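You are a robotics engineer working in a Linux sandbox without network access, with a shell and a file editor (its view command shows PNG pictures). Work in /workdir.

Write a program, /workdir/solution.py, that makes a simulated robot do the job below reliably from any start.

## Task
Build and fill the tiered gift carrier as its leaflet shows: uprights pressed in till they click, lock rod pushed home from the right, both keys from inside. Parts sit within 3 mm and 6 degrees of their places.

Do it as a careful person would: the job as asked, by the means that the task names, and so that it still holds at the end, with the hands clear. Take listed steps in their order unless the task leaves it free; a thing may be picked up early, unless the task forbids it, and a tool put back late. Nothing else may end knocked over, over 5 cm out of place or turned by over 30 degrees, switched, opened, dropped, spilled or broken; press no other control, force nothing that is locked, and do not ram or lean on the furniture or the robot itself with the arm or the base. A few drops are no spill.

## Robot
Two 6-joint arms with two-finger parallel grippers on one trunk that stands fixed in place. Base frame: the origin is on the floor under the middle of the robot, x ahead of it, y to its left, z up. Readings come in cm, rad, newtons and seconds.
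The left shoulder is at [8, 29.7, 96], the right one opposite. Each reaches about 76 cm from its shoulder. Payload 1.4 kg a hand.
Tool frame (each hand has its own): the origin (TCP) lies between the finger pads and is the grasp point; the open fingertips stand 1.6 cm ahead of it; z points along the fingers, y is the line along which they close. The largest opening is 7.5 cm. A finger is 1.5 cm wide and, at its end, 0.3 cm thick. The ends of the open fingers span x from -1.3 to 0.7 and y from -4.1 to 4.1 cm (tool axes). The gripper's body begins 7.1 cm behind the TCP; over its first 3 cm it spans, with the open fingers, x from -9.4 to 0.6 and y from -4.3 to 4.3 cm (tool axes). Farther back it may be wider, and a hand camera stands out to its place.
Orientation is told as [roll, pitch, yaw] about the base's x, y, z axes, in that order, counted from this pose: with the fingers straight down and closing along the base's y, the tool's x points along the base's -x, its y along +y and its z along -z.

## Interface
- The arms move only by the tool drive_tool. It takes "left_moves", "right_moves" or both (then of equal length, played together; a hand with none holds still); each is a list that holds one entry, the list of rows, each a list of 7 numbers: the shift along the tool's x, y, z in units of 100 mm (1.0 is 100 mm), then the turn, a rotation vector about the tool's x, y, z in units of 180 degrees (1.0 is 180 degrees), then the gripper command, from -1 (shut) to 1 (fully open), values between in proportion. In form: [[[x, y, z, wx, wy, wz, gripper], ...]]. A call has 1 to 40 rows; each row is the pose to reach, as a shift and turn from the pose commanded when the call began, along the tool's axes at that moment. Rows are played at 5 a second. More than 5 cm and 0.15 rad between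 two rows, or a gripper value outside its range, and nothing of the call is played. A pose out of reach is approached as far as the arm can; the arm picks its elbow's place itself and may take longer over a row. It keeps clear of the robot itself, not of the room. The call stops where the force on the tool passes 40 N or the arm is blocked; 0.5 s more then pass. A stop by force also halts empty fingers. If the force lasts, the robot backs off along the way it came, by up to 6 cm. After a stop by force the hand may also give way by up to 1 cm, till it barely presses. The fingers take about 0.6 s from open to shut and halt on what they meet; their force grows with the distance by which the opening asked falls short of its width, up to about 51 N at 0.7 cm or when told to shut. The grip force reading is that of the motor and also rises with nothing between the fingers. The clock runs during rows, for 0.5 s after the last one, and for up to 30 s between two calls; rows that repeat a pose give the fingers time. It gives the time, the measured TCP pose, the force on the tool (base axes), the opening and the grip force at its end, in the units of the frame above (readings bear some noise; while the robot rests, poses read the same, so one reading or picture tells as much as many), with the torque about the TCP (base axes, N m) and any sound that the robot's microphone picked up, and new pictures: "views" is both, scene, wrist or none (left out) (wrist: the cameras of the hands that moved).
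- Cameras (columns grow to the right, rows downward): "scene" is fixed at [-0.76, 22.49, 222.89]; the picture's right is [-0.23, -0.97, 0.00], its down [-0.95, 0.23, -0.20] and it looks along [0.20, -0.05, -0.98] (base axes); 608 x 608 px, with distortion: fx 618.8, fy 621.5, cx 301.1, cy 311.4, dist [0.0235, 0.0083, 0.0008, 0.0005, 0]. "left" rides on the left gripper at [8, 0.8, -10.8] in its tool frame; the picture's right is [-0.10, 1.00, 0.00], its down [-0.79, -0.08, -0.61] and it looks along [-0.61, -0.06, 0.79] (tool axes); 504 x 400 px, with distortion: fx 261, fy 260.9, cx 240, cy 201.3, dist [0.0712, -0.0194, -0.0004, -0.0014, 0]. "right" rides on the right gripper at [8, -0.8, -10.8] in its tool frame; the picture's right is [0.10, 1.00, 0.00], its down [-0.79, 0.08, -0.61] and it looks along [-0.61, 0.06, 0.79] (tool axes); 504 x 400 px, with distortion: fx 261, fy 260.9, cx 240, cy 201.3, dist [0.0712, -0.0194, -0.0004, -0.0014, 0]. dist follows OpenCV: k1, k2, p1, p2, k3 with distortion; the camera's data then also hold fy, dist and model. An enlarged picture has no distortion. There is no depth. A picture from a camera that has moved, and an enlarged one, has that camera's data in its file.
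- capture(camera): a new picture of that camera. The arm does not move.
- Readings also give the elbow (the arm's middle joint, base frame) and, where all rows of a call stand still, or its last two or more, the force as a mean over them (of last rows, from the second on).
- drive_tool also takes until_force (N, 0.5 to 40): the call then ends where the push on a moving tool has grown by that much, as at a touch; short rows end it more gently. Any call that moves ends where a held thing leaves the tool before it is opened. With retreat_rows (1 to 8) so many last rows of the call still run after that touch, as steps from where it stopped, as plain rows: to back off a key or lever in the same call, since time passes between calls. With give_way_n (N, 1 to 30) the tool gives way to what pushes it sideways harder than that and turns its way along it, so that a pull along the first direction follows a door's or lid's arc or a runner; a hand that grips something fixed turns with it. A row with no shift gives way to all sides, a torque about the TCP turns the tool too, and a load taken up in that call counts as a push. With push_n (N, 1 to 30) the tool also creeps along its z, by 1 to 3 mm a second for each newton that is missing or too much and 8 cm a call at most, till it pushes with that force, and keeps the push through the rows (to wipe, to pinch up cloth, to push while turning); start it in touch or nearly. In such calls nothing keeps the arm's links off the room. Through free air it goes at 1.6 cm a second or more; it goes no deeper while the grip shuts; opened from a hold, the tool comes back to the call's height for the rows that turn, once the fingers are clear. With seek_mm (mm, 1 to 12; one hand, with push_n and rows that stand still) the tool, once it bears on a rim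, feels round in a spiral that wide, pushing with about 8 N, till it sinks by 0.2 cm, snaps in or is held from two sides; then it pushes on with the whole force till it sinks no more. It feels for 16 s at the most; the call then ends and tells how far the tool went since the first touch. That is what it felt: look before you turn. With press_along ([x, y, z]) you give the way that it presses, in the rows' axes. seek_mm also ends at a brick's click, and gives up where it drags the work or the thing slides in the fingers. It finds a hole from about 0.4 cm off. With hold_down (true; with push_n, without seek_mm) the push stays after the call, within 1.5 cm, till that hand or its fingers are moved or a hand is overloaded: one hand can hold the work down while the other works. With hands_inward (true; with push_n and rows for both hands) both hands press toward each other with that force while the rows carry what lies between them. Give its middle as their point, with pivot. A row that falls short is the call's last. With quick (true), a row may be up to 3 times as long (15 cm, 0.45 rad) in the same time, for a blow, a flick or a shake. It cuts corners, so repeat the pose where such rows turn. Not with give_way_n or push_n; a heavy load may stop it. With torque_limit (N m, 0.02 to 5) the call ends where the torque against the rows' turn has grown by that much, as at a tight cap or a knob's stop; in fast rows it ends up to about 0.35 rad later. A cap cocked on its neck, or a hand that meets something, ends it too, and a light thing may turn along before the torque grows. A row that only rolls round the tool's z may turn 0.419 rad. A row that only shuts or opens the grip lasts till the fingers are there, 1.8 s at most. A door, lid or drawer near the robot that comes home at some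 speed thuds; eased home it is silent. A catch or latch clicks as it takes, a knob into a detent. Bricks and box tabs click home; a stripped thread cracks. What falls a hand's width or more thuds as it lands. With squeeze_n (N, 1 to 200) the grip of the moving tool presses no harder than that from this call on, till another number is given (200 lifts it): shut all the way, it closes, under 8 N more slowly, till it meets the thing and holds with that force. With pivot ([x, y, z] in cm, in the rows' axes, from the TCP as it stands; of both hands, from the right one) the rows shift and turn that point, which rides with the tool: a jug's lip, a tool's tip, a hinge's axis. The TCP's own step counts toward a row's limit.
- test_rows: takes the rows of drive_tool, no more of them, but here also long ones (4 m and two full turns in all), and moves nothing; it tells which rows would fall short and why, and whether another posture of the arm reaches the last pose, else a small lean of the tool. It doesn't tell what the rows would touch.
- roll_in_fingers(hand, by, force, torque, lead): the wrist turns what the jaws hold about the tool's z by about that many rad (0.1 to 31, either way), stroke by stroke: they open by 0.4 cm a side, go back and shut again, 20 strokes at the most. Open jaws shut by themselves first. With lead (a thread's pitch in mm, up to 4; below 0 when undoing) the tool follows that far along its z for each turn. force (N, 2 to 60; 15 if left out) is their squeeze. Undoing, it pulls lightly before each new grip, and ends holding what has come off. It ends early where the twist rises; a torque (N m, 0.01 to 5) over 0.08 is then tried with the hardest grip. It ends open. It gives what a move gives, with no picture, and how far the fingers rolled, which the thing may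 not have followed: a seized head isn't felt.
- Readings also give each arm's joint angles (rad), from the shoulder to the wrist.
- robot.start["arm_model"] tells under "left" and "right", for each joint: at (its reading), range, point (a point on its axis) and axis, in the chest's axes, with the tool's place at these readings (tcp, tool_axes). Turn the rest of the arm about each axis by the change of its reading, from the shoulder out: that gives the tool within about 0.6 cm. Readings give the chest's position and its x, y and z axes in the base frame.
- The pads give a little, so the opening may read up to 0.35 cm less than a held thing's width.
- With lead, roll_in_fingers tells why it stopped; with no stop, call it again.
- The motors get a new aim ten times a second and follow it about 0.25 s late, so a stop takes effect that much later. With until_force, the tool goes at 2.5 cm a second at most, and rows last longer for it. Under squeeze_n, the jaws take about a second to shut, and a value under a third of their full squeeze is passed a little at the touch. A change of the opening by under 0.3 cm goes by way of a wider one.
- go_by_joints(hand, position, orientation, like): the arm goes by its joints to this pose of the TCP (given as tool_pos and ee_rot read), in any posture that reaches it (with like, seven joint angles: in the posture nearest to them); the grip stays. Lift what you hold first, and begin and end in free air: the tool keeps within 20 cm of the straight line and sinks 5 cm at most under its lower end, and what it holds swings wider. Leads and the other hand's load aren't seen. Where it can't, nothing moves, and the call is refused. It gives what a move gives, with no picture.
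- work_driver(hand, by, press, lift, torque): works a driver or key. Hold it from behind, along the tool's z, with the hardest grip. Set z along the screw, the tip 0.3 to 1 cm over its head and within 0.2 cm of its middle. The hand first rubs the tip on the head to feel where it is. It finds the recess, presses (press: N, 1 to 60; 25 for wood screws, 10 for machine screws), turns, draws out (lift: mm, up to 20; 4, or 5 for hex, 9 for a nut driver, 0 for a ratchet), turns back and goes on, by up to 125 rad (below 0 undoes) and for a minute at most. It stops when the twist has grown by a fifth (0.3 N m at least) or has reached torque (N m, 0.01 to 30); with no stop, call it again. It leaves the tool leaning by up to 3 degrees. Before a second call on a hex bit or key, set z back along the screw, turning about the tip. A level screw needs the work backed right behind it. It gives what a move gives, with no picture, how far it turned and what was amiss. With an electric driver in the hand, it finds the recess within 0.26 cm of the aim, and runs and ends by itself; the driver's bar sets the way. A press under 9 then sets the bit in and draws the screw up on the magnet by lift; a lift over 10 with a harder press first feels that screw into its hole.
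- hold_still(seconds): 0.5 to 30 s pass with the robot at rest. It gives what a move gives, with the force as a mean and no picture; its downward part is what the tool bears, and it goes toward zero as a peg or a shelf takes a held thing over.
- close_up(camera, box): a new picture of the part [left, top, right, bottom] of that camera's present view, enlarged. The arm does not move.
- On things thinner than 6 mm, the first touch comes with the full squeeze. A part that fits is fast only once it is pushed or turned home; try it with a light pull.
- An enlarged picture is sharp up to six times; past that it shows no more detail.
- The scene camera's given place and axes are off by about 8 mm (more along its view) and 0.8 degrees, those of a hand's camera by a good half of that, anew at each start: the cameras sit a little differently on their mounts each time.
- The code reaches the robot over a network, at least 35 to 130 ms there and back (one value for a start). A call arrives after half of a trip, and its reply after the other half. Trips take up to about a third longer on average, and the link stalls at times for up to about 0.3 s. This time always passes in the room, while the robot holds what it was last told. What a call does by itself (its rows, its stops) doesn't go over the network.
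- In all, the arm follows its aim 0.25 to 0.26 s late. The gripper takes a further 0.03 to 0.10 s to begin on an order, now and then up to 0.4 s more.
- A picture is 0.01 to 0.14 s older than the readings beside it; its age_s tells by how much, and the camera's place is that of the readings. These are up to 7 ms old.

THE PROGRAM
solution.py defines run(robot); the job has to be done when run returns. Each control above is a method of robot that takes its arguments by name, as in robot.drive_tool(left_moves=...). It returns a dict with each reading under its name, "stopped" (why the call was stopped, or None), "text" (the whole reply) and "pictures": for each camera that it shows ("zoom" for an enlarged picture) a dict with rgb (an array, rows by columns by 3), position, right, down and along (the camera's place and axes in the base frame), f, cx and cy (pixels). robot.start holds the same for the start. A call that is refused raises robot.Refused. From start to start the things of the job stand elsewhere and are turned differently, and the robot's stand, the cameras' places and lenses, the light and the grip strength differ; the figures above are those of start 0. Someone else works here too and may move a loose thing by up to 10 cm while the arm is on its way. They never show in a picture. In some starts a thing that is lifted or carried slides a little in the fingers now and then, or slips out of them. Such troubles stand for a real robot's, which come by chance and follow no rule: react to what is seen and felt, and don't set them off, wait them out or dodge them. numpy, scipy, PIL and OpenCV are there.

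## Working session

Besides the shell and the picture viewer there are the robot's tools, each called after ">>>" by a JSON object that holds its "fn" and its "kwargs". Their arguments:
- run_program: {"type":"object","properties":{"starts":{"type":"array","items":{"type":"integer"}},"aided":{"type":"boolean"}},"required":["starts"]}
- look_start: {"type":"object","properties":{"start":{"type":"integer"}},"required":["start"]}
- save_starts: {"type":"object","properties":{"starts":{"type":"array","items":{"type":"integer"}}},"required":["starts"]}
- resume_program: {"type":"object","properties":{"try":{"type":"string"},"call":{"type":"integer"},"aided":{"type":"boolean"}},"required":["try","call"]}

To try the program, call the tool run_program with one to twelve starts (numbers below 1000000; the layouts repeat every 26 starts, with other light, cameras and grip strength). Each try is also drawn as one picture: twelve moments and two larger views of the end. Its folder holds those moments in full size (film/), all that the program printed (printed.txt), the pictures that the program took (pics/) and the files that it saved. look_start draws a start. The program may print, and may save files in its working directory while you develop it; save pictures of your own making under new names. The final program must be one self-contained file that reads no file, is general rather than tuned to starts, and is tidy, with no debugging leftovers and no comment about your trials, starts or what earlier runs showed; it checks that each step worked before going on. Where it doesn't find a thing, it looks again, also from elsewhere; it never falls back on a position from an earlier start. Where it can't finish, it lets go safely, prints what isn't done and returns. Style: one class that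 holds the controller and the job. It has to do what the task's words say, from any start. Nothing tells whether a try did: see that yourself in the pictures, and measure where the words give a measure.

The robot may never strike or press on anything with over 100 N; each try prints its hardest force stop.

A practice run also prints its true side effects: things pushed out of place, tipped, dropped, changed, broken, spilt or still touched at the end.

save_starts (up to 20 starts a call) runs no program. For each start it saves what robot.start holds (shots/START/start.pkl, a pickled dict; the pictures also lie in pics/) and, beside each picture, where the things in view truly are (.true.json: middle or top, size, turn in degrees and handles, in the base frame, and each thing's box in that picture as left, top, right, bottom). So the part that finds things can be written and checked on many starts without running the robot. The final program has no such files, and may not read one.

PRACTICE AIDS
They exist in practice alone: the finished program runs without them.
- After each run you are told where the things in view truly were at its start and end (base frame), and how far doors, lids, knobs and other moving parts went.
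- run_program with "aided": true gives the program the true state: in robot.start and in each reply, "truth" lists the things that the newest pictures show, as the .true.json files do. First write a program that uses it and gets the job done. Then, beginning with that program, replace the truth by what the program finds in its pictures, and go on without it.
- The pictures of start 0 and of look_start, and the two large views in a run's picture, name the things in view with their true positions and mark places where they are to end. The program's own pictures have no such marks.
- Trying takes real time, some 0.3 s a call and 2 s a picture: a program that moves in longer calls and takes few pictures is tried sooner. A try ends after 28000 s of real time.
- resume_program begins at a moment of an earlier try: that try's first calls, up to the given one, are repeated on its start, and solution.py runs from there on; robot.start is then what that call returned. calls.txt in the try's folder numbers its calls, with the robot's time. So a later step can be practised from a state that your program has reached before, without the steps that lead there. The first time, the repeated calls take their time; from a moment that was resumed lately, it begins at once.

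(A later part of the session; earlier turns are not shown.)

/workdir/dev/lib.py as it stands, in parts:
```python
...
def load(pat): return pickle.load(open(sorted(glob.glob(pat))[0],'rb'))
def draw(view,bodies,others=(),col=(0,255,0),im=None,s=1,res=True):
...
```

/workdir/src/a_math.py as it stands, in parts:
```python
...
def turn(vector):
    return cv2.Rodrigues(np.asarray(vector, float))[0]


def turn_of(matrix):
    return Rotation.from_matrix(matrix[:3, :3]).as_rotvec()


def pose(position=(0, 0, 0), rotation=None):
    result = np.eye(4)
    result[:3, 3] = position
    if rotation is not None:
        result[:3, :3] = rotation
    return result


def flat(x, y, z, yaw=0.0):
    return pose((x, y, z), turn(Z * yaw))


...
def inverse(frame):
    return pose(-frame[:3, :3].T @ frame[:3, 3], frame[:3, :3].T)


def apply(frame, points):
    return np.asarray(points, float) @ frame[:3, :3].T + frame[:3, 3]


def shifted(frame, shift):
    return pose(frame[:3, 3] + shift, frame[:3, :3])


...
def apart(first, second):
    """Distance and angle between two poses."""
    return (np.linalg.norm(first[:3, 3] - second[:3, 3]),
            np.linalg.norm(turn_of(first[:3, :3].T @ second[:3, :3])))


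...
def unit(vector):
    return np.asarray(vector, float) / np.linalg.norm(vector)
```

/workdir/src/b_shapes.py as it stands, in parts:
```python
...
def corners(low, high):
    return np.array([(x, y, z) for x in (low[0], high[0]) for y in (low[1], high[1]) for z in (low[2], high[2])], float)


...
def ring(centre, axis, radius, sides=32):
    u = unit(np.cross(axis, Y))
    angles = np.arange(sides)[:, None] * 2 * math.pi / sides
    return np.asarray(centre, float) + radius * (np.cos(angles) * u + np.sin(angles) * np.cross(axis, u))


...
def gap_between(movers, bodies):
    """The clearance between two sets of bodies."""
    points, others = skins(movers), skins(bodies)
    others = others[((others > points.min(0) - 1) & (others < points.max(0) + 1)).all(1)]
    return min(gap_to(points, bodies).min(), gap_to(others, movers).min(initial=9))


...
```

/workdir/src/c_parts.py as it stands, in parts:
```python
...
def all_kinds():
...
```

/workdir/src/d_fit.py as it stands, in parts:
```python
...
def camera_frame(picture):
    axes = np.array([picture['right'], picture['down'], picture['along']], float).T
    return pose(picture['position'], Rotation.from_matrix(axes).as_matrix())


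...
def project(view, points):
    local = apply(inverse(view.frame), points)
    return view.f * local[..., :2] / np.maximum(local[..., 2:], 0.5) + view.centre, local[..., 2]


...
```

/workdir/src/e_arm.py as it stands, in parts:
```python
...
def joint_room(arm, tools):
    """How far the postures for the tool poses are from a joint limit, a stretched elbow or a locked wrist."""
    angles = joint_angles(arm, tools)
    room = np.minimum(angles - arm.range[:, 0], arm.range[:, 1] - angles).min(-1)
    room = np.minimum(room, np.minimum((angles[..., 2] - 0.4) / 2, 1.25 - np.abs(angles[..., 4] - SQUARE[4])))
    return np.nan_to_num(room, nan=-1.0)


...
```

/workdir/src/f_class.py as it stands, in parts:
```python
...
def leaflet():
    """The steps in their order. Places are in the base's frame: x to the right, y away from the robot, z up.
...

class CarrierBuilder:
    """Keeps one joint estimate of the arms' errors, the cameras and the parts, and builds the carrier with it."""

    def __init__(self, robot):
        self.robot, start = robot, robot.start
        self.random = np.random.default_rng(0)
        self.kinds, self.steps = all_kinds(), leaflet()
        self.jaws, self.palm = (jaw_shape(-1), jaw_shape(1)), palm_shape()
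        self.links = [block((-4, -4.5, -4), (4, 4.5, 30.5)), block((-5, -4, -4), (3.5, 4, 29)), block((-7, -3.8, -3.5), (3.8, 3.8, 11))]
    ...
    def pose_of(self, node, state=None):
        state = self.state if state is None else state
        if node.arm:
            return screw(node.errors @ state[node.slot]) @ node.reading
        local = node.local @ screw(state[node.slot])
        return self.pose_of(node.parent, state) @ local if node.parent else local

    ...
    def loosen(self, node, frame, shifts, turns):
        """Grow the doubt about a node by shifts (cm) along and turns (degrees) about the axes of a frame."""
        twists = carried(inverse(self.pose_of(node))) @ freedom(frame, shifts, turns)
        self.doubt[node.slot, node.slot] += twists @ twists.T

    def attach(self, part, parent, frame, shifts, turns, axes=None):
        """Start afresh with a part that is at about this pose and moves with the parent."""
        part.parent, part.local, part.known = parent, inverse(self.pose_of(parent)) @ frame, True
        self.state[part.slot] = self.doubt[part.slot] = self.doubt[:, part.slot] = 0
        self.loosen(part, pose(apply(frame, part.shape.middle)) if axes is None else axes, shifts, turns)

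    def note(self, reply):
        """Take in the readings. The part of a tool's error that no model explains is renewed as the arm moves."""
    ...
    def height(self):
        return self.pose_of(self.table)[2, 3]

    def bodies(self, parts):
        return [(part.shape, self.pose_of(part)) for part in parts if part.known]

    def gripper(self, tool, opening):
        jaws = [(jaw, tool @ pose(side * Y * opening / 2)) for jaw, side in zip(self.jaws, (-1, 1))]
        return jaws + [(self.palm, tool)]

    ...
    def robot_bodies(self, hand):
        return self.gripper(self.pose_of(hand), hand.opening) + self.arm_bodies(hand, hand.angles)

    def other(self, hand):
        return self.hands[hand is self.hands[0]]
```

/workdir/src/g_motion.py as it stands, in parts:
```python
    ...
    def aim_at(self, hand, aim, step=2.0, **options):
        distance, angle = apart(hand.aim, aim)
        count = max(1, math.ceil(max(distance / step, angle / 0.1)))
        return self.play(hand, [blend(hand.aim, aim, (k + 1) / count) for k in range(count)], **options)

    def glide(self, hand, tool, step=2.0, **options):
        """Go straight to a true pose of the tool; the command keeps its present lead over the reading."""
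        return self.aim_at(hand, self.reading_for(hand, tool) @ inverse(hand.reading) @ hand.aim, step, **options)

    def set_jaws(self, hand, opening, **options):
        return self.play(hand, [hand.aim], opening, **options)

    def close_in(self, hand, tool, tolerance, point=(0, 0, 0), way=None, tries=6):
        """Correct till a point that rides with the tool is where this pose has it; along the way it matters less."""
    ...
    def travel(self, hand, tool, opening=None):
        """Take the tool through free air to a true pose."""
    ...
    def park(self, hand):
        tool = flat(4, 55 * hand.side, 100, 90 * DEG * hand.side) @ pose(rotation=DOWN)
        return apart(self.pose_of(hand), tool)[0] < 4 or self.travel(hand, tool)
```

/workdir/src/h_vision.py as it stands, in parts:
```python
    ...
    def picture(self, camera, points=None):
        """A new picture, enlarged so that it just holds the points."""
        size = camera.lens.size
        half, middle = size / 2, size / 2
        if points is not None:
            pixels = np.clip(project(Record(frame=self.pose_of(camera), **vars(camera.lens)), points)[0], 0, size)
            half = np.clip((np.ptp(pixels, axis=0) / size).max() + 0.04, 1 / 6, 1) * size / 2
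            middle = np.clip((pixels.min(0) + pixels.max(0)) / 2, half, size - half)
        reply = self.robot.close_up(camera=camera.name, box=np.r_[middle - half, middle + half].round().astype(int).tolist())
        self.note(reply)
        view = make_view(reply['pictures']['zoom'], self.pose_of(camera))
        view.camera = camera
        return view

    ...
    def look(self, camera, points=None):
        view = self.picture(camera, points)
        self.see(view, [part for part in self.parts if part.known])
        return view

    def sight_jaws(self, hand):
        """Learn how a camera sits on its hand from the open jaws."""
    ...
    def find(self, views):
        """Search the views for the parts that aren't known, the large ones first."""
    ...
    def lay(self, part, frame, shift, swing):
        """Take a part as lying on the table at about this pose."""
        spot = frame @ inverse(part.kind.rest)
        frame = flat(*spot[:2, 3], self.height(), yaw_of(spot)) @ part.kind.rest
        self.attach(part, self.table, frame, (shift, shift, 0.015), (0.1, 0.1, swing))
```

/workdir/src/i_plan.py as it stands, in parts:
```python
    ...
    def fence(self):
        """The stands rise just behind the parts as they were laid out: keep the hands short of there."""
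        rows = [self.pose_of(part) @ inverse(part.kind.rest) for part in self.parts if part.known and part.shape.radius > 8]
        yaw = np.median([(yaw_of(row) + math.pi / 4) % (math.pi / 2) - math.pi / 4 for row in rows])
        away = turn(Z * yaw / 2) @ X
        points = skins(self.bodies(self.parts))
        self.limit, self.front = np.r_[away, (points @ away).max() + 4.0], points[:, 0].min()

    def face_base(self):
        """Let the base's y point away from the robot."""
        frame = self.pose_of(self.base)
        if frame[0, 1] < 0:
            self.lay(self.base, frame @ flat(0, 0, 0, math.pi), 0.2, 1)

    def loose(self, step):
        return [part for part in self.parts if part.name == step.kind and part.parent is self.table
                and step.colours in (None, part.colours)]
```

```bash
cd /workdir; cat src/i_plan.py; cat dev/lib.py dev/full.py; cat tmp/t15.py tmp/t14.py
```

```text
    # ------------------------------------------------------------ planning how to hold a part

    def make_leg(self, part, grips, frames, offsets, costs, spare, back, leans=(0,)):
        """Each grip with the part at each of the frames: the tool poses on the way there, and what each hand makes of them."""
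        tools = np.array(frames)[None] @ np.array([grip.tool for grip in grips])[:, None]
        widths = np.array([[grip.width] for grip in grips])
        costs = np.hstack([costs + np.zeros(tools.shape[:2]) + ((widths + 1.5) * lean) ** 2 * 6 for lean in leans])
        tools = np.hstack([leaned(tools, widths, lean) for lean in leans])
        tools = np.stack([pose(offset) @ tools for offset in [0 * Z, *offsets]] + [tools @ pose(-Z * back)], axis=2)
        room = np.array([joint_room(hand.arm, tools).min(-1) for hand in self.hands])
        cost = np.where((room > 0.07) & (costs < 7), 0.06 / np.maximum(room - 0.04, 0.01), np.inf) + costs
        return Record(part=part, grips=grips, frames=list(frames) * len(leans), tools=tools, cost=cost, spare=spare,
                      checked=np.zeros(cost.shape, bool),
                      obstacles=self.bodies(other for other in self.parts if other is not part) + [self.trunk])

    def check(self, leg, index):
        """Add what the clearances of one way to hold the part cost."""
        hand, grip, least = self.hands[index[0]], leg.grips[index[1]], 9.0
        tools, own = leg.tools[index[1:]], [(leg.part.shape, leg.frames[index[2]])]
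        for number, tool in enumerate(tools):
            movers = self.gripper(tool, grip.width + 2 * leg.spare)
            least = min(least, gap_between(movers, leg.obstacles), gap_between(movers, own) + 0.3 if number == 0 else 9)
            if least < 0.15:
                break
            body, arm = skins(movers), skins(self.arm_bodies(hand, joint_angles(hand.arm, tool))[1:])
            body = body[np.linalg.norm(body - tool[:3, 3], axis=1) > 4.5]
            least = min(least, self.free_gaps(body).min() - 0.3, gap_to(arm, leg.obstacles[:-1]).min() - 0.5)
        leg.checked[index] = True
        leg.cost[index] += 2.0 * max(0.0, 0.7 - least) ** 2 / least if least >= 0.15 else np.inf

    def cheapest(self, part, pick, place, stage=None):
        """The cheapest way from the pick to the place, by way of a second grip at the stage if there is one."""
        grips = np.array([grip.cost for grip in part.kind.grips])
        for _ in range(1500):
            first, second = pick.cost.min(-1) + grips, place.cost.min(-1) + grips
            if stage is None:
                totals = first + place.cost.min(-1)
                taking = giving = np.unravel_index(totals.argmin(), totals.shape)
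                uses = []
            else:
                halves = [(half[..., None] + stage.cost).reshape(-1, len(stage.frames)) for half in (first, second)]
                totals = halves[0].min(0) + halves[1].min(0)
                taking, giving = (np.unravel_index(half[:, totals.argmin()].argmin(), first.shape) for half in halves)
                uses = [(stage, (*taking, totals.argmin())), (stage, (*giving, totals.argmin()))]
            if not np.isfinite(totals.min()):
                break
            uses = [(pick, (*taking, pick.cost[taking].argmin())), *uses, (place, (*giving, place.cost[giving].argmin()))]
            waiting = [(leg, index) for leg, index in (uses[0], uses[-1], *uses[1:-1]) if not leg.checked[index]]
            if not waiting:
                (_, start), (leg, end) = uses[:2]
                return Record(part=part, cost=totals.min(), hand=self.hands[taking[0]], grip=part.kind.grips[taking[1]],
                              pick=pick.tools[start[1:]][0], goal=leg.frames[end[2]], staged=stage is not None, uses=uses)
            self.check(*waiting[0])
        return None

    def places(self, part, step):
        """The poses, in the base's frame, in which the part may be let go, and their costs."""
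        places = [(step.place @ twin, 0.0) for twin in part.kind.twins]
        if part.name == 'key':
            places = [(step.place @ pose(-X * short), short ** 2) for short in (0.9, 1.3)]
        if part.name in ('finger', 'tin') and step.place[0, 3]:
            for lean in (7 * DEG, 12 * DEG):
                tipped = pose(Z * part.shape.hull[:, 0].max() * math.sin(lean), turn(-Y * lean * np.sign(step.place[0, 3])))
                places += [(step.place @ tipped @ twin, 40 * lean ** 2) for twin in part.kind.twins]
        return places

    def stages(self, part):
        """Free spots on the table, near the robot, where the part could be set down for another grip."""
        others, spots = self.bodies(other for other in self.parts if other is not part), []
        for x, y, yaw in self.random.uniform((self.front, -42, 0), (50, 42, 2 * math.pi), (1500, 3)):
            frame = flat(x, y, self.height(), yaw) @ part.kind.rest
            points = apply(frame, part.shape.skin)
            if len(spots) < 150 and points[:, 0].min() > self.front + 1 and gap_to(points, others).min() > 1.5:
                spots.append(frame)
        return spots

    def plan(self, part, step):
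        """How to take a part to its place, or to a spot from which another grip can."""
        base = self.pose_of(self.base)
        frames, costs = zip(*self.places(part, step))
        offsets = [base[:3, :3] @ (offset + step.place[:3, 3] - frames[0][:3, 3]) for offset in step.path]
        offsets += [offsets[0] * share for share in (0.25, 0.5, 0.75) if np.linalg.norm(offsets[0]) > 8]
        kind, lying = part.kind, [self.pose_of(part) @ twin for twin in part.kind.twins[:None if part.kind.even else 1]]
        pick = self.make_leg(part, kind.grips, lying, [Z * 2.5], 0.0, 0.5, 5.0, kind.leans)
        place = self.make_leg(part, kind.grips, [base @ frame for frame in frames], offsets, np.array(costs), 0.3, 0.0)
        plans = [self.cheapest(part, pick, place)]
        if plans[0] is None or plans[0].cost > 6:
            spots = self.stages(part)
            if spots:
                plans.append(self.cheapest(part, pick, place, self.make_leg(part, kind.grips, spots, [Z * 2.5], 1.5, 0.5, 5.0)))
        return min((plan for plan in plans if plan), key=lambda plan: plan.cost, default=None)

    def fence(self):
        """The stands rise just behind the parts as they were laid out: keep the hands short of there."""
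        rows = [self.pose_of(part) @ inverse(part.kind.rest) for part in self.parts if part.known and part.shape.radius > 8]
        yaw = np.median([(yaw_of(row) + math.pi / 4) % (math.pi / 2) - math.pi / 4 for row in rows])
        away = turn(Z * yaw / 2) @ X
        points = skins(self.bodies(self.parts))
        self.limit, self.front = np.r_[away, (points @ away).max() + 4.0], points[:, 0].min()

    def face_base(self):
        """Let the base's y point away from the robot."""
        frame = self.pose_of(self.base)
        if frame[0, 1] < 0:
            self.lay(self.base, frame @ flat(0, 0, 0, math.pi), 0.2, 1)

    def loose(self, step):
        return [part for part in self.parts if part.name == step.kind and part.parent is self.table
                and step.colours in (None, part.colours)]
import glob,pickle,time,os
for _f in sorted(glob.glob('/workdir/src/[a-e]_*.py')): exec(compile(open(_f).read(),_f,'exec'))
np.set_printoptions(precision=3,suppress=True,linewidth=170)
def load(pat): return pickle.load(open(sorted(glob.glob(pat))[0],'rb'))
def draw(view,bodies,others=(),col=(0,255,0),im=None,s=1,res=True):
    if im is None:
        im=(255*(view.rgb[...,::-1]/255.)**0.7).astype(np.uint8)
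        im=cv2.resize(im,None,fx=s,fy=s,interpolation=cv2.INTER_CUBIC) if s!=1 else im.copy()
    e=visible_edges(view,bodies,others) if bodies else None
    if e is None or len(e.owner)==0: return im
    st,tr=edge_steps(view,e,1.5)
    for u,a,b in zip(e.pixels,st,tr):
        c=col if (not res or (abs(a)<1.5 and b>0.5)) else (0,0,255)
        cv2.circle(im,tuple(np.round(((u+0.5)*s-0.5)*16).astype(int)),12,c,-1,cv2.LINE_AA,4)
    return im
def mont(ims,cols,out='/workdir/tmp/a.png',scale=1):
    H=max(i.shape[0] for i in ims); W=max(i.shape[1] for i in ims)
    rows=(len(ims)+cols-1)//cols; M=np.zeros((rows*H,cols*W,3),np.uint8)
    for k,i in enumerate(ims): M[k//cols*H:k//cols*H+i.shape[0],k%cols*W:k%cols*W+i.shape[1]]=i
    if scale!=1: M=cv2.resize(M,None,fx=scale,fy=scale,interpolation=cv2.INTER_AREA)
    cv2.imwrite(out,M)
def from_truth(t):
    x,y,z=t['centre']; a=t['yaw']*DEG; n=t['name']; z0=t['foot_top_z'][0]
    k={'carrier base':'base','round-welled tray':'round','slotted tray':'slotted','little tea tin':'tin','wrapped tea finger':'finger','carrier lid':'lid','lock rod':'rod','carrier handle bar':'bar','brass handle key':'key','carrier upright':'upright'}.get(n)
    if k is None: return None
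    F=flat(x,y,z0,a)
    if k=='rod': F=flat(x,y,z,a)@pose((0,0,0),turn(-Y*1.35*DEG))@pose((8.75,0,0))
    if k=='key': F=F@pose((-0.45,0,0))
    if k=='upright': F=flat(x,y,z,a)@pose((0,0,0),turn(Y*math.pi/2))@pose((0,0,-8.15))
    return k,F
def tool_pose(r,h): return pose(r[h+'_tool_pos'],Rotation.from_euler('xyz',r[h+'_ee_rot']).as_matrix()@np.diag([-1.,1,-1]))
def hand_bodies(S,T,op): return [(S['jaw1'],T@pose(Y*op/2)),(S['jaw0'],T@pose(-Y*op/2)),(S['palm'],T)]
def view_of(p): return make_view(p,camera_frame(p))
exec(open('/workdir/dev/lib.py').read())
exec(compile(''.join(open(f).read() for f in sorted(glob.glob('/workdir/src/[f-z]_*.py'))),'class','exec'))
exec(open('dev/full.py').read())
import sys
for s in map(int,sys.argv[1:]):
    st=pickle.load(open(f'shots/{s}/start.pkl','rb')); c=CarrierBuilder(Record(start=st)); o=pickle.load(open(f'tmp/c{s}.pkl','rb'))
    T=[t for t in map(from_truth,load(f'runs/007_start{s}/s00*.pkl')['truth']) if t]; D=pose(T[0][1][:3,3]-o.pose_of(o.base)[:3,3])
    for p,q in zip(c.parts,o.parts): c.lay(p,D@o.pose_of(q),.1,1)
    c.face_base(); c.fence(); out=[]; t0=time.time()
    for step in c.steps:
        txt=step.kind[:3]+':'
        for n in range(3):
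            plans=[p for p in (c.plan(part,step) for part in c.loose(step)) if p]
            if not plans: txt+='NONE'; part=c.loose(step)[0]; break
            p=min(plans,key=lambda p:p.cost); part=p.part
            txt+='%s%.1f'%(p.hand.name[0].upper(),p.cost)
            if step.kind in('rod','bar','key'): txt+='[w%.1f l%.0f]'%(p.grip.width,abs(math.asin(p.pick[2,1])/DEG))
            if not p.staged: break
            txt+='>'; c.lay(part,p.goal,.1,1)
        c.attach(part,c.base,c.pose_of(c.base)@step.place,.1,1); out.append(txt)
    print(s,c.pose_of(c.base)[:2,3].round(),' '.join(out),'%.0fs'%(time.time()-t0),flush=True)
exec(open('dev/full.py').read())
import sys
for s in [0,1,2,3,5,6,7,8,9,10,11,12]:
    st=pickle.load(open(f'shots/{s}/start.pkl','rb')); c=CarrierBuilder(Record(start=st)); t0=time.time()
    views=[]
    for f in sorted(glob.glob(f'runs/007_start{s}/s0[123]*.pkl')):
        d=load(f); c.note(d['r']); v=view_of(d['pic']); v.camera=c.scene; views.append(v)
    c.find(views)
    for v in views: c.see(v,[p for p in c.parts if p.known])
    T=[t for t in map(from_truth,load(f'runs/007_start{s}/s00*.pkl')['truth']) if t]; err=[]
    for k,F in T:
        m=apply(F,c.kinds[k].shape.middle); ds=[apply(c.pose_of(p),p.shape.middle)-m for p in c.parts if p.known and p.name==k]
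        err.append(min(ds,key=np.linalg.norm) if ds else [99]*3)
    err=np.array(err); print(s,round(time.time()-t0,1),[p.name for p in c.parts if not p.known],err.mean(0),np.abs(err-err.mean(0)).max(0),round(c.height(),2))
    c.robot=None; pickle.dump(c,open(f'tmp/c{s}.pkl','wb'))
```

View /workdir/start0/pics/000_scene.png

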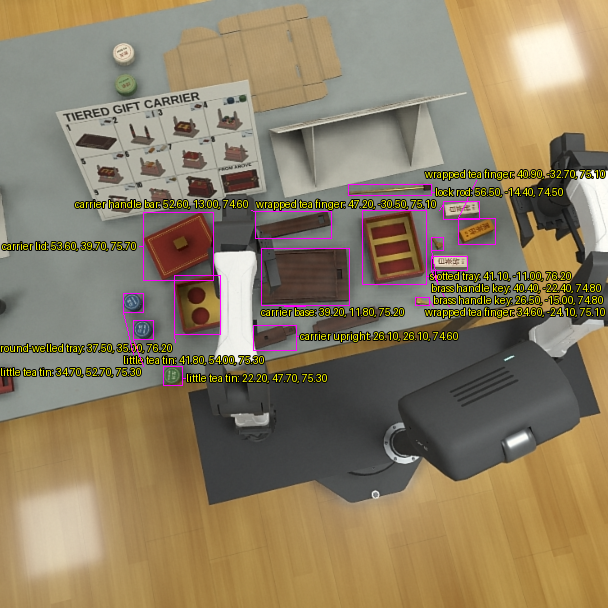

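```bash
cd /workdir; ls runs | tr '\n' ' '; echo; ls tmp | tr '\n' ' '; echo; ls runs/007_start0 runs/008*; cat solution.py; python3 -c "
import pickle,glob
d=pickle.load(open(sorted(glob.glob('runs/007_start0/s01*.pkl'))[0],'rb'))
print(d.keys()); print(d['r'].keys()); print(d['r'].get('text'))
d=pickle.load(open(sorted(glob.glob('runs/007_start0/s00*.pkl'))[0],'rb'))
print(d.keys()); print(d['truth'][:3])
"
```

```text
002_start1 003_start6 004_start4 005_start4 006_start4 007_start0 007_start1 007_start10 007_start11 007_start12 007_start2 007_start3 007_start5 007_start6 007_start7 007_start8 007_start9 008_start4 009_start4 
a.png b.png ba4.pkl c0.pkl c1.pkl c10.pkl c11.pkl c12.pkl c2.pkl c3.pkl c5.pkl c6.pkl c7.pkl c8.pkl c9.pkl cams.pkl hand4.pkl k.py lay.py leaf.png m1.png m2.png o1.txt o2.txt parts.png r.py scene4.pkl src_old t1.py t10.py t11.py t12.py t13.py t14.py t15.py t2.py t3.py t4.py t5.py t6.py t7.py t8.py t9.py 
runs/007_start0:
calls.txt
film
film.png
pics
printed.txt
s00_full.pkl
s00_full.png
s01_tile.pkl
s01_tile.png
s02_tile.pkl
s02_tile.png
s03_tile.pkl
s03_tile.png
s04_leaf.pkl
s04_leaf.png
solution.py

runs/008_start4:
calls.txt
film
film.png
pics
printed.txt
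solution.py
exec(open('/workdir/dev/lib.py').read())
class T:
    def __init__(s,robot,h):
        s.robot=robot; s.h=h; s.r=robot.start; s.arm=make_arm(robot.start['arm_model'][h],pose((0,0,96))); s.aim=s.meas(); s.n=0
    def meas(s): return tool_pose(s.r,s.h)
    def q(s): return joint_angles(s.arm,s.meas())
    def qa(s): return joint_angles(s.arm,s.aim)
    def play(s,qs,**kw):
        Ts=[chain(s.arm,q)[0] for q in qs]; B=inverse(s.aim)
        rows=[[*((B@t)[:3,3]/10),*(turn_of(B@t)/math.pi),1] for t in Ts]
        s.r=s.robot.drive_tool(**{s.h+'_moves':[rows]},**kw); s.aim=Ts[-1]; s.n+=1
        if s.r['stopped']: print(s.r['stopped'])
    def go(s,q,n):
        a=s.qa(); s.play([a+(q-a)*(k+1)/n for k in range(n)])
    def err(s,G): d=apart(s.meas(),G); return round(d[0]*10,1)
def run(robot):
    t=T(robot,'left'); rng=np.random.default_rng(0)
    G0=pose((42,5,90),turn(-Z*25*DEG)@turn(-Y*30*DEG)@DOWN); q0=joint_angles(t.arm,G0); print(q0)
    t.go(q0,12)

    def show(tag): print(tag,np.round((t.q()-q0)*1e3).astype(int),np.round((t.qa()-t.q())*1e3).astype(int),np.round((t.meas()-G0)[:3,3]*10,1))
    show('s')
    for k in range(4): t.play([t.qa()]); show('zero')
    t.r=robot.hold_still(seconds=5); show('hold')
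    for k in range(22): t.play([t.qa()+0.001]); show('+1')
    for k in range(2): t.play([t.qa()]); show('zero')
    for k in range(16): t.play([t.qa()-0.002]); show('-2')
    for k in range(5): t.go(t.qa()-0.01,10); show('ramp')
    print(t.r['text'])
dict_keys(['pic', 'r', 'truth', 'cam', 'box'])
dict_keys(['stopped', 'text', 'time', 'left_tool_pos', 'left_ee_rot', 'left_contact_force', 'left_ft_torque', 'left_opening', 'left_grasp_force', 'left_joint angles', 'left_elbow', 'right_tool_pos', 'right_ee_rot', 'right_contact_force', 'right_ft_torque', 'right_opening', 'right_grasp_force', 'right_joint angles', 'right_elbow', "right joints allow a turn about the tool's z of", 'chest position', 'chest axes', 'truth'])
time: 10.1
left_tool_pos: [0.07, 55.81, 98.93]
left_ee_rot: [0.002, -0.005, 1.653]
left_contact_force: [0.5, -0.5, -0.9]
left_ft_torque: [0.01, -0.04, -0.02]
left_opening: 7.5
left_grasp_force: 0.1
left_joint angles: [-1.775, 0.134, 0.0, 1.644, 1.36, 1.571, -0.124]
left_elbow: [4.89, 35.39, 122.19]
right_tool_pos: [-0.03, -56.17, 99.05]
right_ee_rot: [0.0, -0.002, -1.655]
right_contact_force: [0.7, 2.1, -1.0]
right_ft_torque: [0.02, -0.03, 0.01]
right_opening: 7.5
right_grasp_force: 0.0
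right_joint angles: [-1.777, 0.15, 0.0, 1.621, 1.367, 1.569, -0.122]
right_elbow: [4.81, -35.79, 122.08]
right joints allow a turn about the tool's z of: [2.269, -1.92]
chest position: [0.01, -0.01, 96.01]
chest axes: [[1.0, 0.0, 0.0], [0.0, 1.0, 0.0], [0.0, 0.0, 1.0]]
dict_keys(['pic', 'r', 'truth', 'cam', 'box'])
[{'name': 'carrier base', 'centre': [39.2, 11.8, 75.2], 'size': [21.4, 13.2, 2.4], 'yaw': -101.0, 'tilt': 0, 'foot_top_z': [74.0, 76.4]}, {'name': 'round-welled tray', 'centre': [37.5, 35.0, 76.2], 'size': [16.0, 12.0, 4.5], 'yaw': -90.0, 'tilt': 0, 'foot_top_z': [74.0, 78.5]}, {'name': 'slotted tray', 'centre': [41.1, -11.0, 76.2], 'size': [16.0, 12.0, 4.5], 'yaw': -3.0, 'tilt': 0, 'foot_top_z': [74.0, 78.5]}]
```

View /workdir/runs/007_start0/s04_leaf.png

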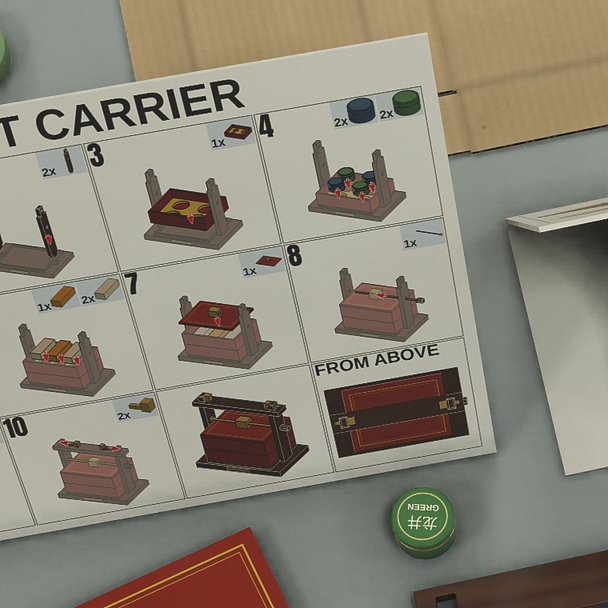

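```bash
cd /workdir; cat runs/007_start0/solution.py; cat runs/007_start0/calls.txt | head -20; cat runs/007_start0/printed.txt | head -30
```

```text
import numpy as np, cv2, pickle, time, os
from scipy.spatial.transform import Rotation as Rot
R0=np.diag([-1.,1,-1])
def pose(p,R=None):
    T=np.eye(4); T[:3,3]=p
    if R is not None: T[:3,:3]=R
    return T
def eul(r,p,y): return Rot.from_euler('xyz',[r,p,y]).as_matrix()@R0
def deg(r,p,y): return eul(*np.radians([r,p,y]))
def rv(R): return Rot.from_matrix(R).as_rotvec()
def ex(w): return Rot.from_rotvec(w).as_matrix()
class X:
    def __init__(s,robot):
        s.robot=robot; s.r=robot.start; s.log=[]; s.n=0
        s.cmd={h:s.meas(h) for h in ('left','right')}; s.g={'left':1,'right':1}
    def meas(s,h): return pose(s.r[h+'_tool_pos'],eul(*s.r[h+'_ee_rot']))
    def drive(s,h,T,g=None,step=3.5,hold=0,**kw):
        C=s.cmd[h]; D=np.linalg.inv(C)@T; d=D[:3,3]; w=rv(D[:3,:3])
        if g is not None: s.g[h]=g
        n=max(1,int(np.ceil(max(np.linalg.norm(d)/step,np.linalg.norm(w)/0.12))))
        rows=[list(d*k/n/10)+list(w*k/n/np.pi)+[s.g[h]] for k in range(1,n+1)]
        rows+= [rows[-1]]*hold
        t=time.time()
        s.r=s.robot.drive_tool(**{h+'_moves':[rows]},**kw); s.cmd[h]=T.copy()
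        M=s.meas(h)
        if s.r['stopped']: print(h,T[:3,3],s.r['stopped'])
        s.log.append(dict(h=h,cmd=T.copy(),r={k:v for k,v in s.r.items() if k!='pictures'}))
        return s.r
    def shot(s,cam,box=None,name=''):
        t=time.time()
        r=s.robot.capture(camera=cam) if box is None else s.robot.close_up(camera=cam,box=box)
        p=list(r['pictures'].values())[0]
        pickle.dump(dict(pic=p,r={k:v for k,v in s.r.items() if k!='pictures'},truth=r.get('truth'),cam=cam,box=box),open('s%02d_%s.pkl'%(s.n,name),'wb'))
        cv2.imwrite('s%02d_%s.png'%(s.n,name),p['rgb'][...,::-1]); s.n+=1

        return p
def run(robot):
    x=X(robot)
    for a,p in ((30,(22,48,99)),(65,(13,56,99)),(95,(0,56,99))):
        for h,sg in (('left',1),('right',-1)): x.drive(h,pose([p[0],sg*p[1],p[2]],deg(0,0,sg*a)),step=4.5)
    p=robot.start['pictures']['scene']
    def zoom(P,rad,name):
        c=np.array([p['right'],p['down'],p['along']])@(np.array(P)-p['position']); u=p['f']*c[0]/c[2]+p['cx']; v=p['f']*c[1]/c[2]+p['cy']
        H,W=p['rgb'].shape[:2]; hw=min(max(p['f']*rad/c[2],W/12),W/2); hh=hw*H/W
        u=np.clip(u,hw,W-hw); v=np.clip(v,hh,H-hh)
        x.shot('scene',[int(u-hw),int(v-hh),int(u+hw),int(v+hh)],name)
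    x.shot('scene',[0,0,608,608],'full')
    for y in (-42,0,42): zoom([45,y,75],33,'tile')
    b=[t for t in robot.capture(camera='scene')['truth'] if t['name']=='carrier base'][0]['centre']
    zoom([b[0]+29,b[1]+15,88],19,'leaf')
    # bias test: how the arm closes in on a target
    if False: pass
1 1.8 s drive_tool
2 3.4 s drive_tool
3 5.2 s drive_tool
4 6.9 s drive_tool
5 8.5 s drive_tool
6 10.1 s drive_tool
7 10.2 s close_up
8 10.3 s close_up
9 10.4 s close_up
10 10.5 s close_up
11 10.6 s capture
12 10.7 s close_up
```

```bash
cd /workdir; cat > src/j_job.py <<'EOF'

    # ------------------------------------------------------------ keeping track of the parts

    def lost(self):
        return [part for part in self.parts if not part.known]

    def overview(self):
        for hand in self.hands:
            self.park(hand)
        views = [self.picture(self.scene, ring((45, y, self.height()), Z, 30)) for y in (-42, 0, 42)]
        self.find(views)
        for view in views:
            self.see(view, [part for part in self.parts if part.known])

    def scan(self, hand, x, y):
        """Look down on the table from high above this spot."""
        tool = flat(x, y, self.height() + 24, math.atan2(y - 30 * hand.side, x) / 2) @ pose(rotation=DOWN)
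        if self.travel(hand, tool, 7.5):
            self.find([self.look(hand.camera)])

    def survey(self):
        for hand in self.hands:
            self.sight_jaws(hand)
        self.overview()
        self.fence()
        for hand in self.hands[::-1]:
            self.park(self.other(hand))
            for y in (30, 5):
                self.scan(hand, 38, y * hand.side)
        self.face_base()
        self.fence()

    # ------------------------------------------------------------ taking and letting go

    def go(self, hand, tool, opening=None):
        if not self.travel(hand, tool, opening):
            raise Setback('the way is not free')

    def take(self, plan):
        part, hand, grip = plan.part, plan.hand, plan.grip
        hold = inverse(self.pose_of(part)) @ plan.pick
        self.park(self.other(hand))
        self.go(hand, plan.pick @ pose(-5 * Z), min(7.5, grip.width + 1.0))
        self.loosen(part, pose(apply(self.pose_of(part), part.shape.middle)), (0.3, 0.3, 0), (0, 0, 3))
        for back in (2.0, 0.0):
            self.look(hand.camera, self.around(part))
            if part.match < 0.55:
                part.known = False
                raise Setback(f'the {part.name} is not where it was')
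            self.glide(hand, self.pose_of(part) @ hold @ pose(-back * Z), 1.0)
        self.close_in(hand, self.pose_of(part) @ hold, 0.12, TIP * Z)
        self.set_jaws(hand, 0.0, squeeze_n=part.kind.squeeze)
        tool = self.pose_of(hand)
        self.attach(part, hand, tool @ inverse(grip.tool), (0.15, 0.06, 0.15), (1.5, 3, 1.5), tool)
        hand.load, hand.width = part, grip.width
        self.glide(hand, shifted(tool, 3 * Z), 1.0)
        self.check_grip(hand)
        self.look(hand.camera, self.around(part))

    def around(self, part, margin=3.0):
        return apply(self.pose_of(part), corners(part.shape.hull.min(0) - margin, part.shape.hull.max(0) + margin))

    def check_grip(self, hand):
        if abs(hand.opening - hand.width + 0.15) > 0.45:
            raise Setback(f'the {hand.load.name} is not held')

    def withdraw(self, hand, distance=4.0):
        """Take the hand off the work along the freest of a few straight ways."""
        tool, obstacles = self.pose_of(hand), self.obstacles(hand)

        def worth(way):
            tools = np.array([shifted(tool, way * distance * share) for share in (0.12, 0.25, 0.5, 0.75, 1)])
            gaps = [gap_between(self.gripper(other, hand.opening), obstacles) for other in tools]
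            return min(gaps) + 0.05 * sum(gaps) - (joint_room(hand.arm, tools).min() < 0.02)

        self.glide(hand, shifted(tool, distance * max((-tool[:3, 2], Z, unit(Z - tool[:3, 2])), key=worth)), 1.0)

    def let_go(self, hand, parent, frame):
        part = hand.load
        self.set_jaws(hand, hand.width + 0.7)
        hand.load = None
        self.attach(part, parent, frame, 0.15, 1.5)
        self.withdraw(hand)

    def set_down(self, hand, frame):
        """Lay the load on the table."""
        part = hand.load
        self.go(hand, self.tool_for(hand, shifted(frame, 2.5 * Z)))
        self.check_grip(hand)
        self.look(hand.camera)
        self.advance(hand, self.tool_for(hand, shifted(frame, -0.1 * Z)), -Z)
        self.let_go(hand, self.table, frame)
        self.lay(part, frame, 0.3, 3)
        self.look(hand.camera, self.around(part))

    # ------------------------------------------------------------ fitting a part

    def tool_for(self, hand, frame):
        """The pose of the tool at which its load has this one."""
        return frame @ inverse(self.pose_of(hand.load)) @ self.pose_of(hand)

    def advance(self, hand, tool, way, stride=0.8, limit=0.7):
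        """Go on to a pose in short moves that keep to its line, till something holds the hand back. Gives the way left."""
        debt = 0.0
        while True:
            left = (tool[:3, 3] - self.pose_of(hand)[:3, 3]) @ way
            if left < 0.06 or debt > limit:
                break
            ahead = max(0.0, left - stride)
            self.glide(hand, shifted(tool, -way * ahead), 0.5)
            debt += (tool[:3, 3] - self.pose_of(hand)[:3, 3]) @ way - ahead
        if debt > limit:
            self.aim_at(hand, shifted(hand.aim, -way * debt))
        return left

    def line_up(self, hand, place, way, tolerance):
        """Bring the load to a pose in the base's frame, looking and correcting in turn."""
        part = hand.load
        hull = part.shape.hull
        depths = hull @ (place[:3, :3].T @ way)
        nose = hull[depths > depths.max() - 0.6]
        way = self.pose_of(self.base)[:3, :3] @ way
        for _ in range(4):
            point = apply(inverse(self.pose_of(hand)) @ self.pose_of(part), nose.mean(0))
            self.close_in(hand, self.tool_for(hand, self.pose_of(self.base) @ place), tolerance, point, way)
            spot = apply(self.pose_of(part), nose)
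            focus = corners(spot.min(0) - 5, spot.max(0) + 5)
            self.look(hand.camera, focus)
            self.look(self.scene, focus)
            miss = apply(self.pose_of(self.base) @ place, nose) - apply(self.pose_of(part), nose)
            if np.linalg.norm(miss - 0.7 * np.outer(miss @ way, way), axis=1).max() < 1.3 * tolerance:
                return

    def insert(self, plan, step):
        hand, part, path = plan.hand, plan.part, plan.path
        self.go(hand, self.tool_for(hand, self.pose_of(self.base) @ path[0]))
        self.check_grip(hand)
        self.loosen(part, self.pose_of(hand), (0.15, 0.02, 0.15), (0.3, 2, 0.3))
        way = unit(path[-1][:3, 3] - path[-2][:3, 3])
        self.line_up(hand, path[0], way, 0.3)
        for number, (gate, goal) in enumerate(zip(path[1:], path[2:])):
            for attempt in range(4):
                self.line_up(hand, gate, way, 0.07)
                base = self.pose_of(self.base)
                left = self.advance(hand, self.tool_for(hand, base @ goal), base[:3, :3] @ way)
                if left < 0.25:
                    break
            else:
                raise Setback(f'the {step.name} does not go in')
        self.let_go(hand, self.base, self.pose_of(part))
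        self.look(hand.camera, self.around(part))
        self.look(self.scene, self.around(part))

    def do(self, step):
        for _ in range(3):
            plans = [plan for plan in (self.plan(part, step) for part in self.loose(step)) if plan]
            if not plans:
                raise Setback(f'no way to hold the {step.name}')
            plan = min(plans, key=lambda plan: plan.cost)
            self.take(plan)
            if not plan.staged:
                return self.insert(plan, step)
            self.set_down(plan.hand, plan.goal)

    def build(self):
        self.survey()
        for step in self.steps:
            self.do(step)


def run(robot):
    CarrierBuilder(robot).build()
EOF
python3 - <<'EOF'
import re
p='/workdir/src/f_class.py'; s=open(p).read()
s=s.replace('''class CarrierBuilder:''','''class Setback(Exception):
    """Something did not go as planned."""


class CarrierBuilder:''')
open(p,'w').write(s)
p='/workdir/src/i_plan.py'; s=open(p).read()
s=s.replace('''        offsets = [base[:3, :3] @ (offset + step.place[:3, 3] - frames[0][:3, 3]) for offset in step.path]
''','''        path = [offset + step.place[:3, 3] - frames[0][:3, 3] for offset in step.path]
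        offsets = [base[:3, :3] @ offset for offset in path]
''')
s=s.replace('''        return min((plan for plan in plans if plan), key=lambda plan: plan.cost, default=None)
''','''        best = min((plan for plan in plans if plan), key=lambda plan: plan.cost, default=None)
        if best:
            best.path = [shifted(inverse(base) @ best.goal, offset) for offset in path + [0 * Z]]
        return best
''')
open(p,'w').write(s)
p='/workdir/src/h_vision.py'; s=open(p).read()
s=s.replace('''            pixels = np.clip(project(Record(frame=self.pose_of(camera), **vars(camera.lens)), points)[0], 0, size)
            half = np.clip((np.ptp(pixels, axis=0) / size).max() + 0.04, 1 / 6, 1) * size / 2
''','''            pixels, depths = project(Record(frame=self.pose_of(camera), **vars(camera.lens)), points)
            pixels, finest = np.clip(pixels, 0, size), 0.028 * camera.lens.f / max(depths.mean(), 1.0)
            half = min(max((np.ptp(pixels, axis=0) / size).max() + 0.04, 1 / 6, finest), 1) * size / 2
''')
open(p,'w').write(s)
EOF
cat > dev/addon.py <<'EOF'
# development add-on: logging, overlays, checkpoints (never part of the final program)
import glob,pickle,time,os,sys,traceback,json
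np.set_printoptions(precision=2,suppress=True,linewidth=190)
_lib=open('/workdir/dev/lib.py').read().split('\n',2)[2]; exec(_lib); np.set_printoptions(precision=2,suppress=True,linewidth=190)
LOG=open('log.txt','a',buffering=1); T0=time.time()
def log(*a): print(*a,file=LOG)
class Spy:
    def __init__(s,robot,n=0): s.r=robot; s.n=n; s.start=robot.start; s.Refused=robot.Refused; s.last=robot.start
    def __getattr__(s,name):
        f=getattr(s.r,name)
        def call(**kw):
            s.n+=1; s.last=f(**kw); return s.last
        return call
def f3(v): return '['+' '.join('%.2f'%x for x in np.ravel(v))+']'
def rel(F): return f3(F[:3,3])+f3(turn_of(F)/DEG)
class Dev(CarrierBuilder):
    depth=0
    def say(s,*a): log('%4d %6.1f %4.0f '%(s.robot.n,s.robot.last['time'],time.time()-T0)+'  '*s.depth+' '.join(map(str,a)))
    def play(s,hand,aims,opening=None,**o):
        r0=hand.reading; a0=hand.aim; ok=CarrierBuilder.play(s,hand,aims,opening,**o); R=s.robot.last
        extra=[l for l in R['text'].split('\n') if not l.startswith(('time','left','right','chest'))]
        s.say('mv',hand.name[0],len(aims),'cmd',f3(aims[-1][:3,3]-a0[:3,3]),'got',f3(hand.reading[:3,3]-r0[:3,3]),'lead',f3(hand.aim[:3,3]-hand.reading[:3,3]),'F',np.round(R[hand.name+'_contact_force'],1),'op %.2f/%.2f'%(hand.opening,hand.asked),o or '',' | '.join(extra))
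        return ok
    def see(s,view,nodes,*a,**k):
        t=time.time(); before=[inverse(s.pose_of(view.camera))@s.pose_of(n) for n in nodes]
        CarrierBuilder.see(s,view,nodes,*a,**k)
        txt=' '.join('%s:%.2f/%d(%.1f)'%(getattr(n,'name','jaw'),n.match,n.amount,10*np.linalg.norm(apply(b,n.shape.middle)-apply(inverse(view.frame)@s.pose_of(n),n.shape.middle))) for n,b in zip(nodes,before) if n.amount)
        s.say('see',view.camera.name,'f%d'%view.f,'%.1fs'%(time.time()-t),txt)
        known=[p for p in s.parts if p.known and not any(p is n for n in nodes)]
        im=draw(view,s.bodies(list(nodes)+known),[b for h in s.hands for b in s.robot_bodies(h)] if hasattr(nodes[0],'name') else [])
        cv2.putText(im,'%d %s'%(s.robot.n,view.camera.name),(4,16),0,0.55,(0,255,255),2)
        cv2.imwrite('v%04d.jpg'%view.n,im)
    def picture(s,camera,points=None):
        before=[h.reading for h in s.hands]; view=CarrierBuilder.picture(s,camera,points); view.n=s.robot.n
        d=max(apart(b,h.reading)[0] for b,h in zip(before,s.hands))
        if d>0.03: s.say('DRIFT %.2f'%d)
        if s.robot.last.get('truth'): s.truth=s.robot.last['truth']
        return view
    def true_rel(s,part):
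        T=[t for t in getattr(s,'truth',[])]; b=[t for t in T if t['name']=='carrier base']
        return T,b
    def save(s,tag):
        robot=s.robot; s.robot=None; reply=getattr(s,'reply',None); s.reply=None
        pickle.dump(dict(d=s.__dict__,n=robot.n,start={k:v for k,v in robot.start.items()}),open('ck_%04d_%s.pkl'%(robot.n,tag),'wb')); s.robot=robot; s.reply=reply
        open('/workdir/dev/index.txt','a').write(json.dumps([robot.last['time'],robot.last['left_tool_pos'],robot.last['right_tool_pos'],os.path.abspath('ck_%04d_%s.pkl'%(robot.n,tag))])+'\n')
def wrap(name):
    def method(s,*a,**k):
        args=[getattr(x,'name',None) or (getattr(x,'part',None) and x.part.name) or (f3(x[:3,3]) if getattr(x,'shape',0)==(4,4) else '') for x in a]
        s.say('>'+name,*args); s.depth+=1
        try: r=getattr(CarrierBuilder,name)(s,*a,**k)
        except Setback as e: s.say('SETBACK',e); raise
        finally: s.depth-=1
        if name=='plan': s.say('plan',r and (r.hand.name,'cost %.2f'%r.cost,'staged' if r.staged else '','w',r.grip.width,'z',f3(r.pick[:3,2])))
        elif r is not None and name not in QUIET: s.say('<'+name,r if not isinstance(r,float) else '%.2f'%r)
        if name in AFTER: AFTER[name](s,*a)
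        return r
    setattr(Dev,name,method)
def after_line(s,hand,place,*a):
    part=hand.load; s.say('off',rel(inverse(place)@inverse(s.pose_of(s.base))@s.pose_of(part)),'held',rel(inverse(s.pose_of(hand))@s.pose_of(part)))
def after_do(s,step):
    near=min((p for p in s.parts if p.name==step.kind),key=lambda p:apart(s.pose_of(p),s.pose_of(s.base)@step.place)[0])
    F=min((inverse(step.place@t)@inverse(s.pose_of(s.base))@s.pose_of(near) for t in near.kind.twins),key=lambda F:np.linalg.norm(turn_of(F)))
    s.say('DONE',step.name,rel(F)); print(s.robot.n,'%.0fs'%(time.time()-T0),step.name,rel(F))
AFTER=dict(line_up=after_line,do=after_do); QUIET=('travel','park')
exec(open('/workdir/dev/conf.py').read())
for _n in WRAP:
    if hasattr(CarrierBuilder,_n): wrap(_n)
def run(robot):
    st=robot.start
    if st['time']>0:
        rows=[json.loads(l) for l in open('/workdir/dev/index.txt')]
        path=[r[3] for r in rows if abs(r[0]-st['time'])<0.3 and np.abs(np.r_[r[1],r[2]]-np.r_[st['left_tool_pos'],st['right_tool_pos']]).max()<0.08][-1]
        ck=pickle.load(open(path,'rb')); c=Dev.__new__(Dev); c.__dict__=ck['d']; c.robot=Spy(robot,ck['n']); c.robot.start=ck['start']; c.depth=0
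        refresh(c); c.note(st); log('resumed',path)
    else:
        c=Dev(Spy(robot)); c.done=-1
    try: main(c)
    except Exception: traceback.print_exc(file=LOG); print(traceback.format_exc()[-600:])
def refresh(c):
    c.kinds,c.steps=all_kinds(),leaflet()
    for p in c.parts: p.kind=c.kinds[p.name]; p.shape=p.kind.shape
EOF
cat > dev/conf.py <<'EOF'
WRAP='survey overview scan take plan withdraw let_go set_down advance line_up insert do park travel close_in find'.split()
STOP=1
def main(c):
    if c.done<0: c.survey(); c.done=0; c.save('survey')
    while c.done<min(STOP,len(c.steps)):
        c.do(c.steps[c.done]); c.done+=1; c.save('s%d'%c.done)
EOF
cat > mk.sh <<'EOF'
#!/bin/bash
# mk.sh -> development build; mk.sh final -> the plain program
cd /workdir; cat src/[a-z]_*.py > solution.py
[ "$1" = final ] || printf "\n\nexec(compile(open('/workdir/dev/addon.py').read(), 'addon', 'exec'))\n" >> solution.py
python3 -m pyflakes solution.py 2>/dev/null; python3 -c "compile(open('solution.py').read(),'s','exec')"; wc -l solution.py
EOF
chmod +x mk.sh; touch dev/index.txt; ./mk.sh; cat dev/mont.py
```

```text
1426 solution.py
import sys,cv2,numpy as np,os
out,cols=sys.argv[1],int(sys.argv[2]); scale=float(os.environ.get('S',1))
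ims=[]
for f in sys.argv[3:]:
    i=cv2.imread(f)
    if os.environ.get('G'): i=(255*(i/255.)**float(os.environ['G'])).astype(np.uint8)
    if scale!=1: i=cv2.resize(i,None,fx=scale,fy=scale,interpolation=cv2.INTER_AREA if scale<1 else cv2.INTER_CUBIC)
    cv2.putText(i,os.path.basename(f)[:-4],(3,14),0,0.45,(0,255,255),1); ims.append(i)
H=max(i.shape[0] for i in ims); W=max(i.shape[1] for i in ims)
rows=(len(ims)+cols-1)//cols; M=np.zeros((rows*H,cols*W,3),np.uint8)
for k,i in enumerate(ims): M[k//cols*H:k//cols*H+i.shape[0],k%cols*W:k%cols*W+i.shape[1]]=i
cv2.imwrite(out,M)
```

>>> {"fn": "run_program", "kwargs": {"starts": [1], "aided": true}}

```text
start 1: the program ran to its end; ended at 0 s after 1 calls; force stops 0; side effects: none; picture: runs/010_start1/film.png
truly, at the start (base frame, cm): carrier base middle [45.4, -11.0, 75.2], turned -87.0 degrees; round-welled tray middle [43.4, 13.0, 76.2], turned -87.0 degrees; slotted tray middle [45.7, -32.9, 76.2], turned 1.0 degrees; little tea tin middle [44.9, 29.5, 75.3], turned -175.0 degrees; little tea tin middle [39.8, 39.4, 75.3], turned -145.0 degrees; little tea tin middle [32.3, 14.2, 75.3], turned -136.0 degrees; little tea tin middle [65.3, 34.8, 75.3], turned -110.0 degrees; wrapped tea finger middle [44.3, -49.9, 75.1], turned -156.0 degrees; wrapped tea finger middle [45.4, -60.3, 75.1], turned -60.0 degrees; wrapped tea finger middle [51.8, -48.3, 75.1], turned -8.0 degrees; carrier lid middle [59.1, 15.5, 75.7], turned -82.0 degrees; lock rod middle [59.7, -37.0, 74.5], turned -86.0 degrees; carrier handle bar middle [59.5, -8.3, 74.6], turned -89.0 degrees; brass handle key middle [36.8, -43.0, 74.8], turned -28.0 degrees; brass handle key middle [29.1, -47.7, 74.8], turned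 -33.0 degrees; carrier upright middle [31.6, -1.3, 74.6], turned -83.0 degrees
truly, at the end (base frame, cm): carrier base middle [45.4, -11.0, 75.2], turned -87.0 degrees; round-welled tray middle [43.4, 13.0, 76.2], turned -87.0 degrees; slotted tray middle [45.7, -32.9, 76.2], turned 1.0 degrees; little tea tin middle [44.9, 29.5, 75.3], turned -175.0 degrees; little tea tin middle [39.8, 39.4, 75.3], turned -145.0 degrees; little tea tin middle [32.3, 14.2, 75.3], turned -136.0 degrees; little tea tin middle [65.3, 34.8, 75.3], turned -110.0 degrees; wrapped tea finger middle [44.3, -49.9, 75.1], turned -156.0 degrees; wrapped tea finger middle [45.4, -60.3, 75.1], turned -60.0 degrees; wrapped tea finger middle [51.8, -48.3, 75.1], turned -8.0 degrees; carrier lid middle [59.1, 15.5, 75.7], turned -82.0 degrees; lock rod middle [59.7, -37.0, 74.5], turned -86.0 degrees; carrier handle bar middle [59.5, -8.3, 74.6], turned -89.0 degrees; brass handle key middle [36.8, -43.0, 74.8], turned -28.0 degrees; brass handle key middle [29.1, -47.7, 74.8], turned -33.0 degrees; carrier upright middle [31.6, -1.3, 74.6], turned -83.0 degrees
, in sight_jaws
    view = self.picture(hand.camera, apply(tool, corners((-2, -4.6, -2), (0.7, 4.6, 2.5))))
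  File "addon", line 34, in picture
  File "solution.py", line 1054, in picture
    self.note(reply)
    ~~~~~~~~~^^^^^^^
  File "solution.py", line 889, in note
    reading, angles = tool_reading(reply, hand.name)
                      ~~~~~~~~~~~~^^^^^^^^^^^^^^^^^^
  File "solution.py", line 693, in tool_reading
    rotation = Rotation.from_euler('xyz', reply[name + '_ee_rot']).as_matrix() @ DOWN
                                          ~~~~~^^^^^^^^^^^^^^^^^^
KeyError: 'left_ee_rot'
```

```bash
cd /workdir; python3 - <<'EOF'
p='/workdir/src/h_vision.py'; s=open(p).read()
s=s.replace("        self.note(reply)\n        view = make_view","        view = make_view")
open(p,'w').write(s)
p='/workdir/dev/addon.py'; s=open(p).read()
s=s.replace("""        d=max(apart(b,h.reading)[0] for b,h in zip(before,s.hands))
        if d>0.03: s.say('DRIFT %.2f'%d)
""","""        if camera.parent:
            d=apart(camera.parent.reading@camera.local,camera_frame(s.robot.last['pictures']['zoom']))
            if d[0]>0.03: s.say('DRIFT %.2f %.2f'%(d[0],d[1]/DEG))
""")
s=s.replace("""s.n+=1; s.last=f(**kw); return s.last""","""s.n+=1; s.last=f(**kw); s.time=s.last.get('time',s.time)
            if 'left_tool_pos' in s.last: s.arm=s.last
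            return s.last""").replace("s.last=robot.start","s.last=s.arm=robot.start; s.time=robot.start['time']").replace("s.robot.last['time']","s.robot.time")
s=s.replace("json.dumps([robot.last['time'],robot.last['left_tool_pos'],robot.last['right_tool_pos'],","json.dumps([robot.time,robot.arm['left_tool_pos'],robot.arm['right_tool_pos'],")
s=s.replace("""        robot=s.robot; s.robot=None;""","""        s.note(s.robot.hold_still(seconds=0.5))
        robot=s.robot; s.robot=None;""")
open(p,'w').write(s)
EOF
./mk.sh
```

```text
1425 solution.py
```

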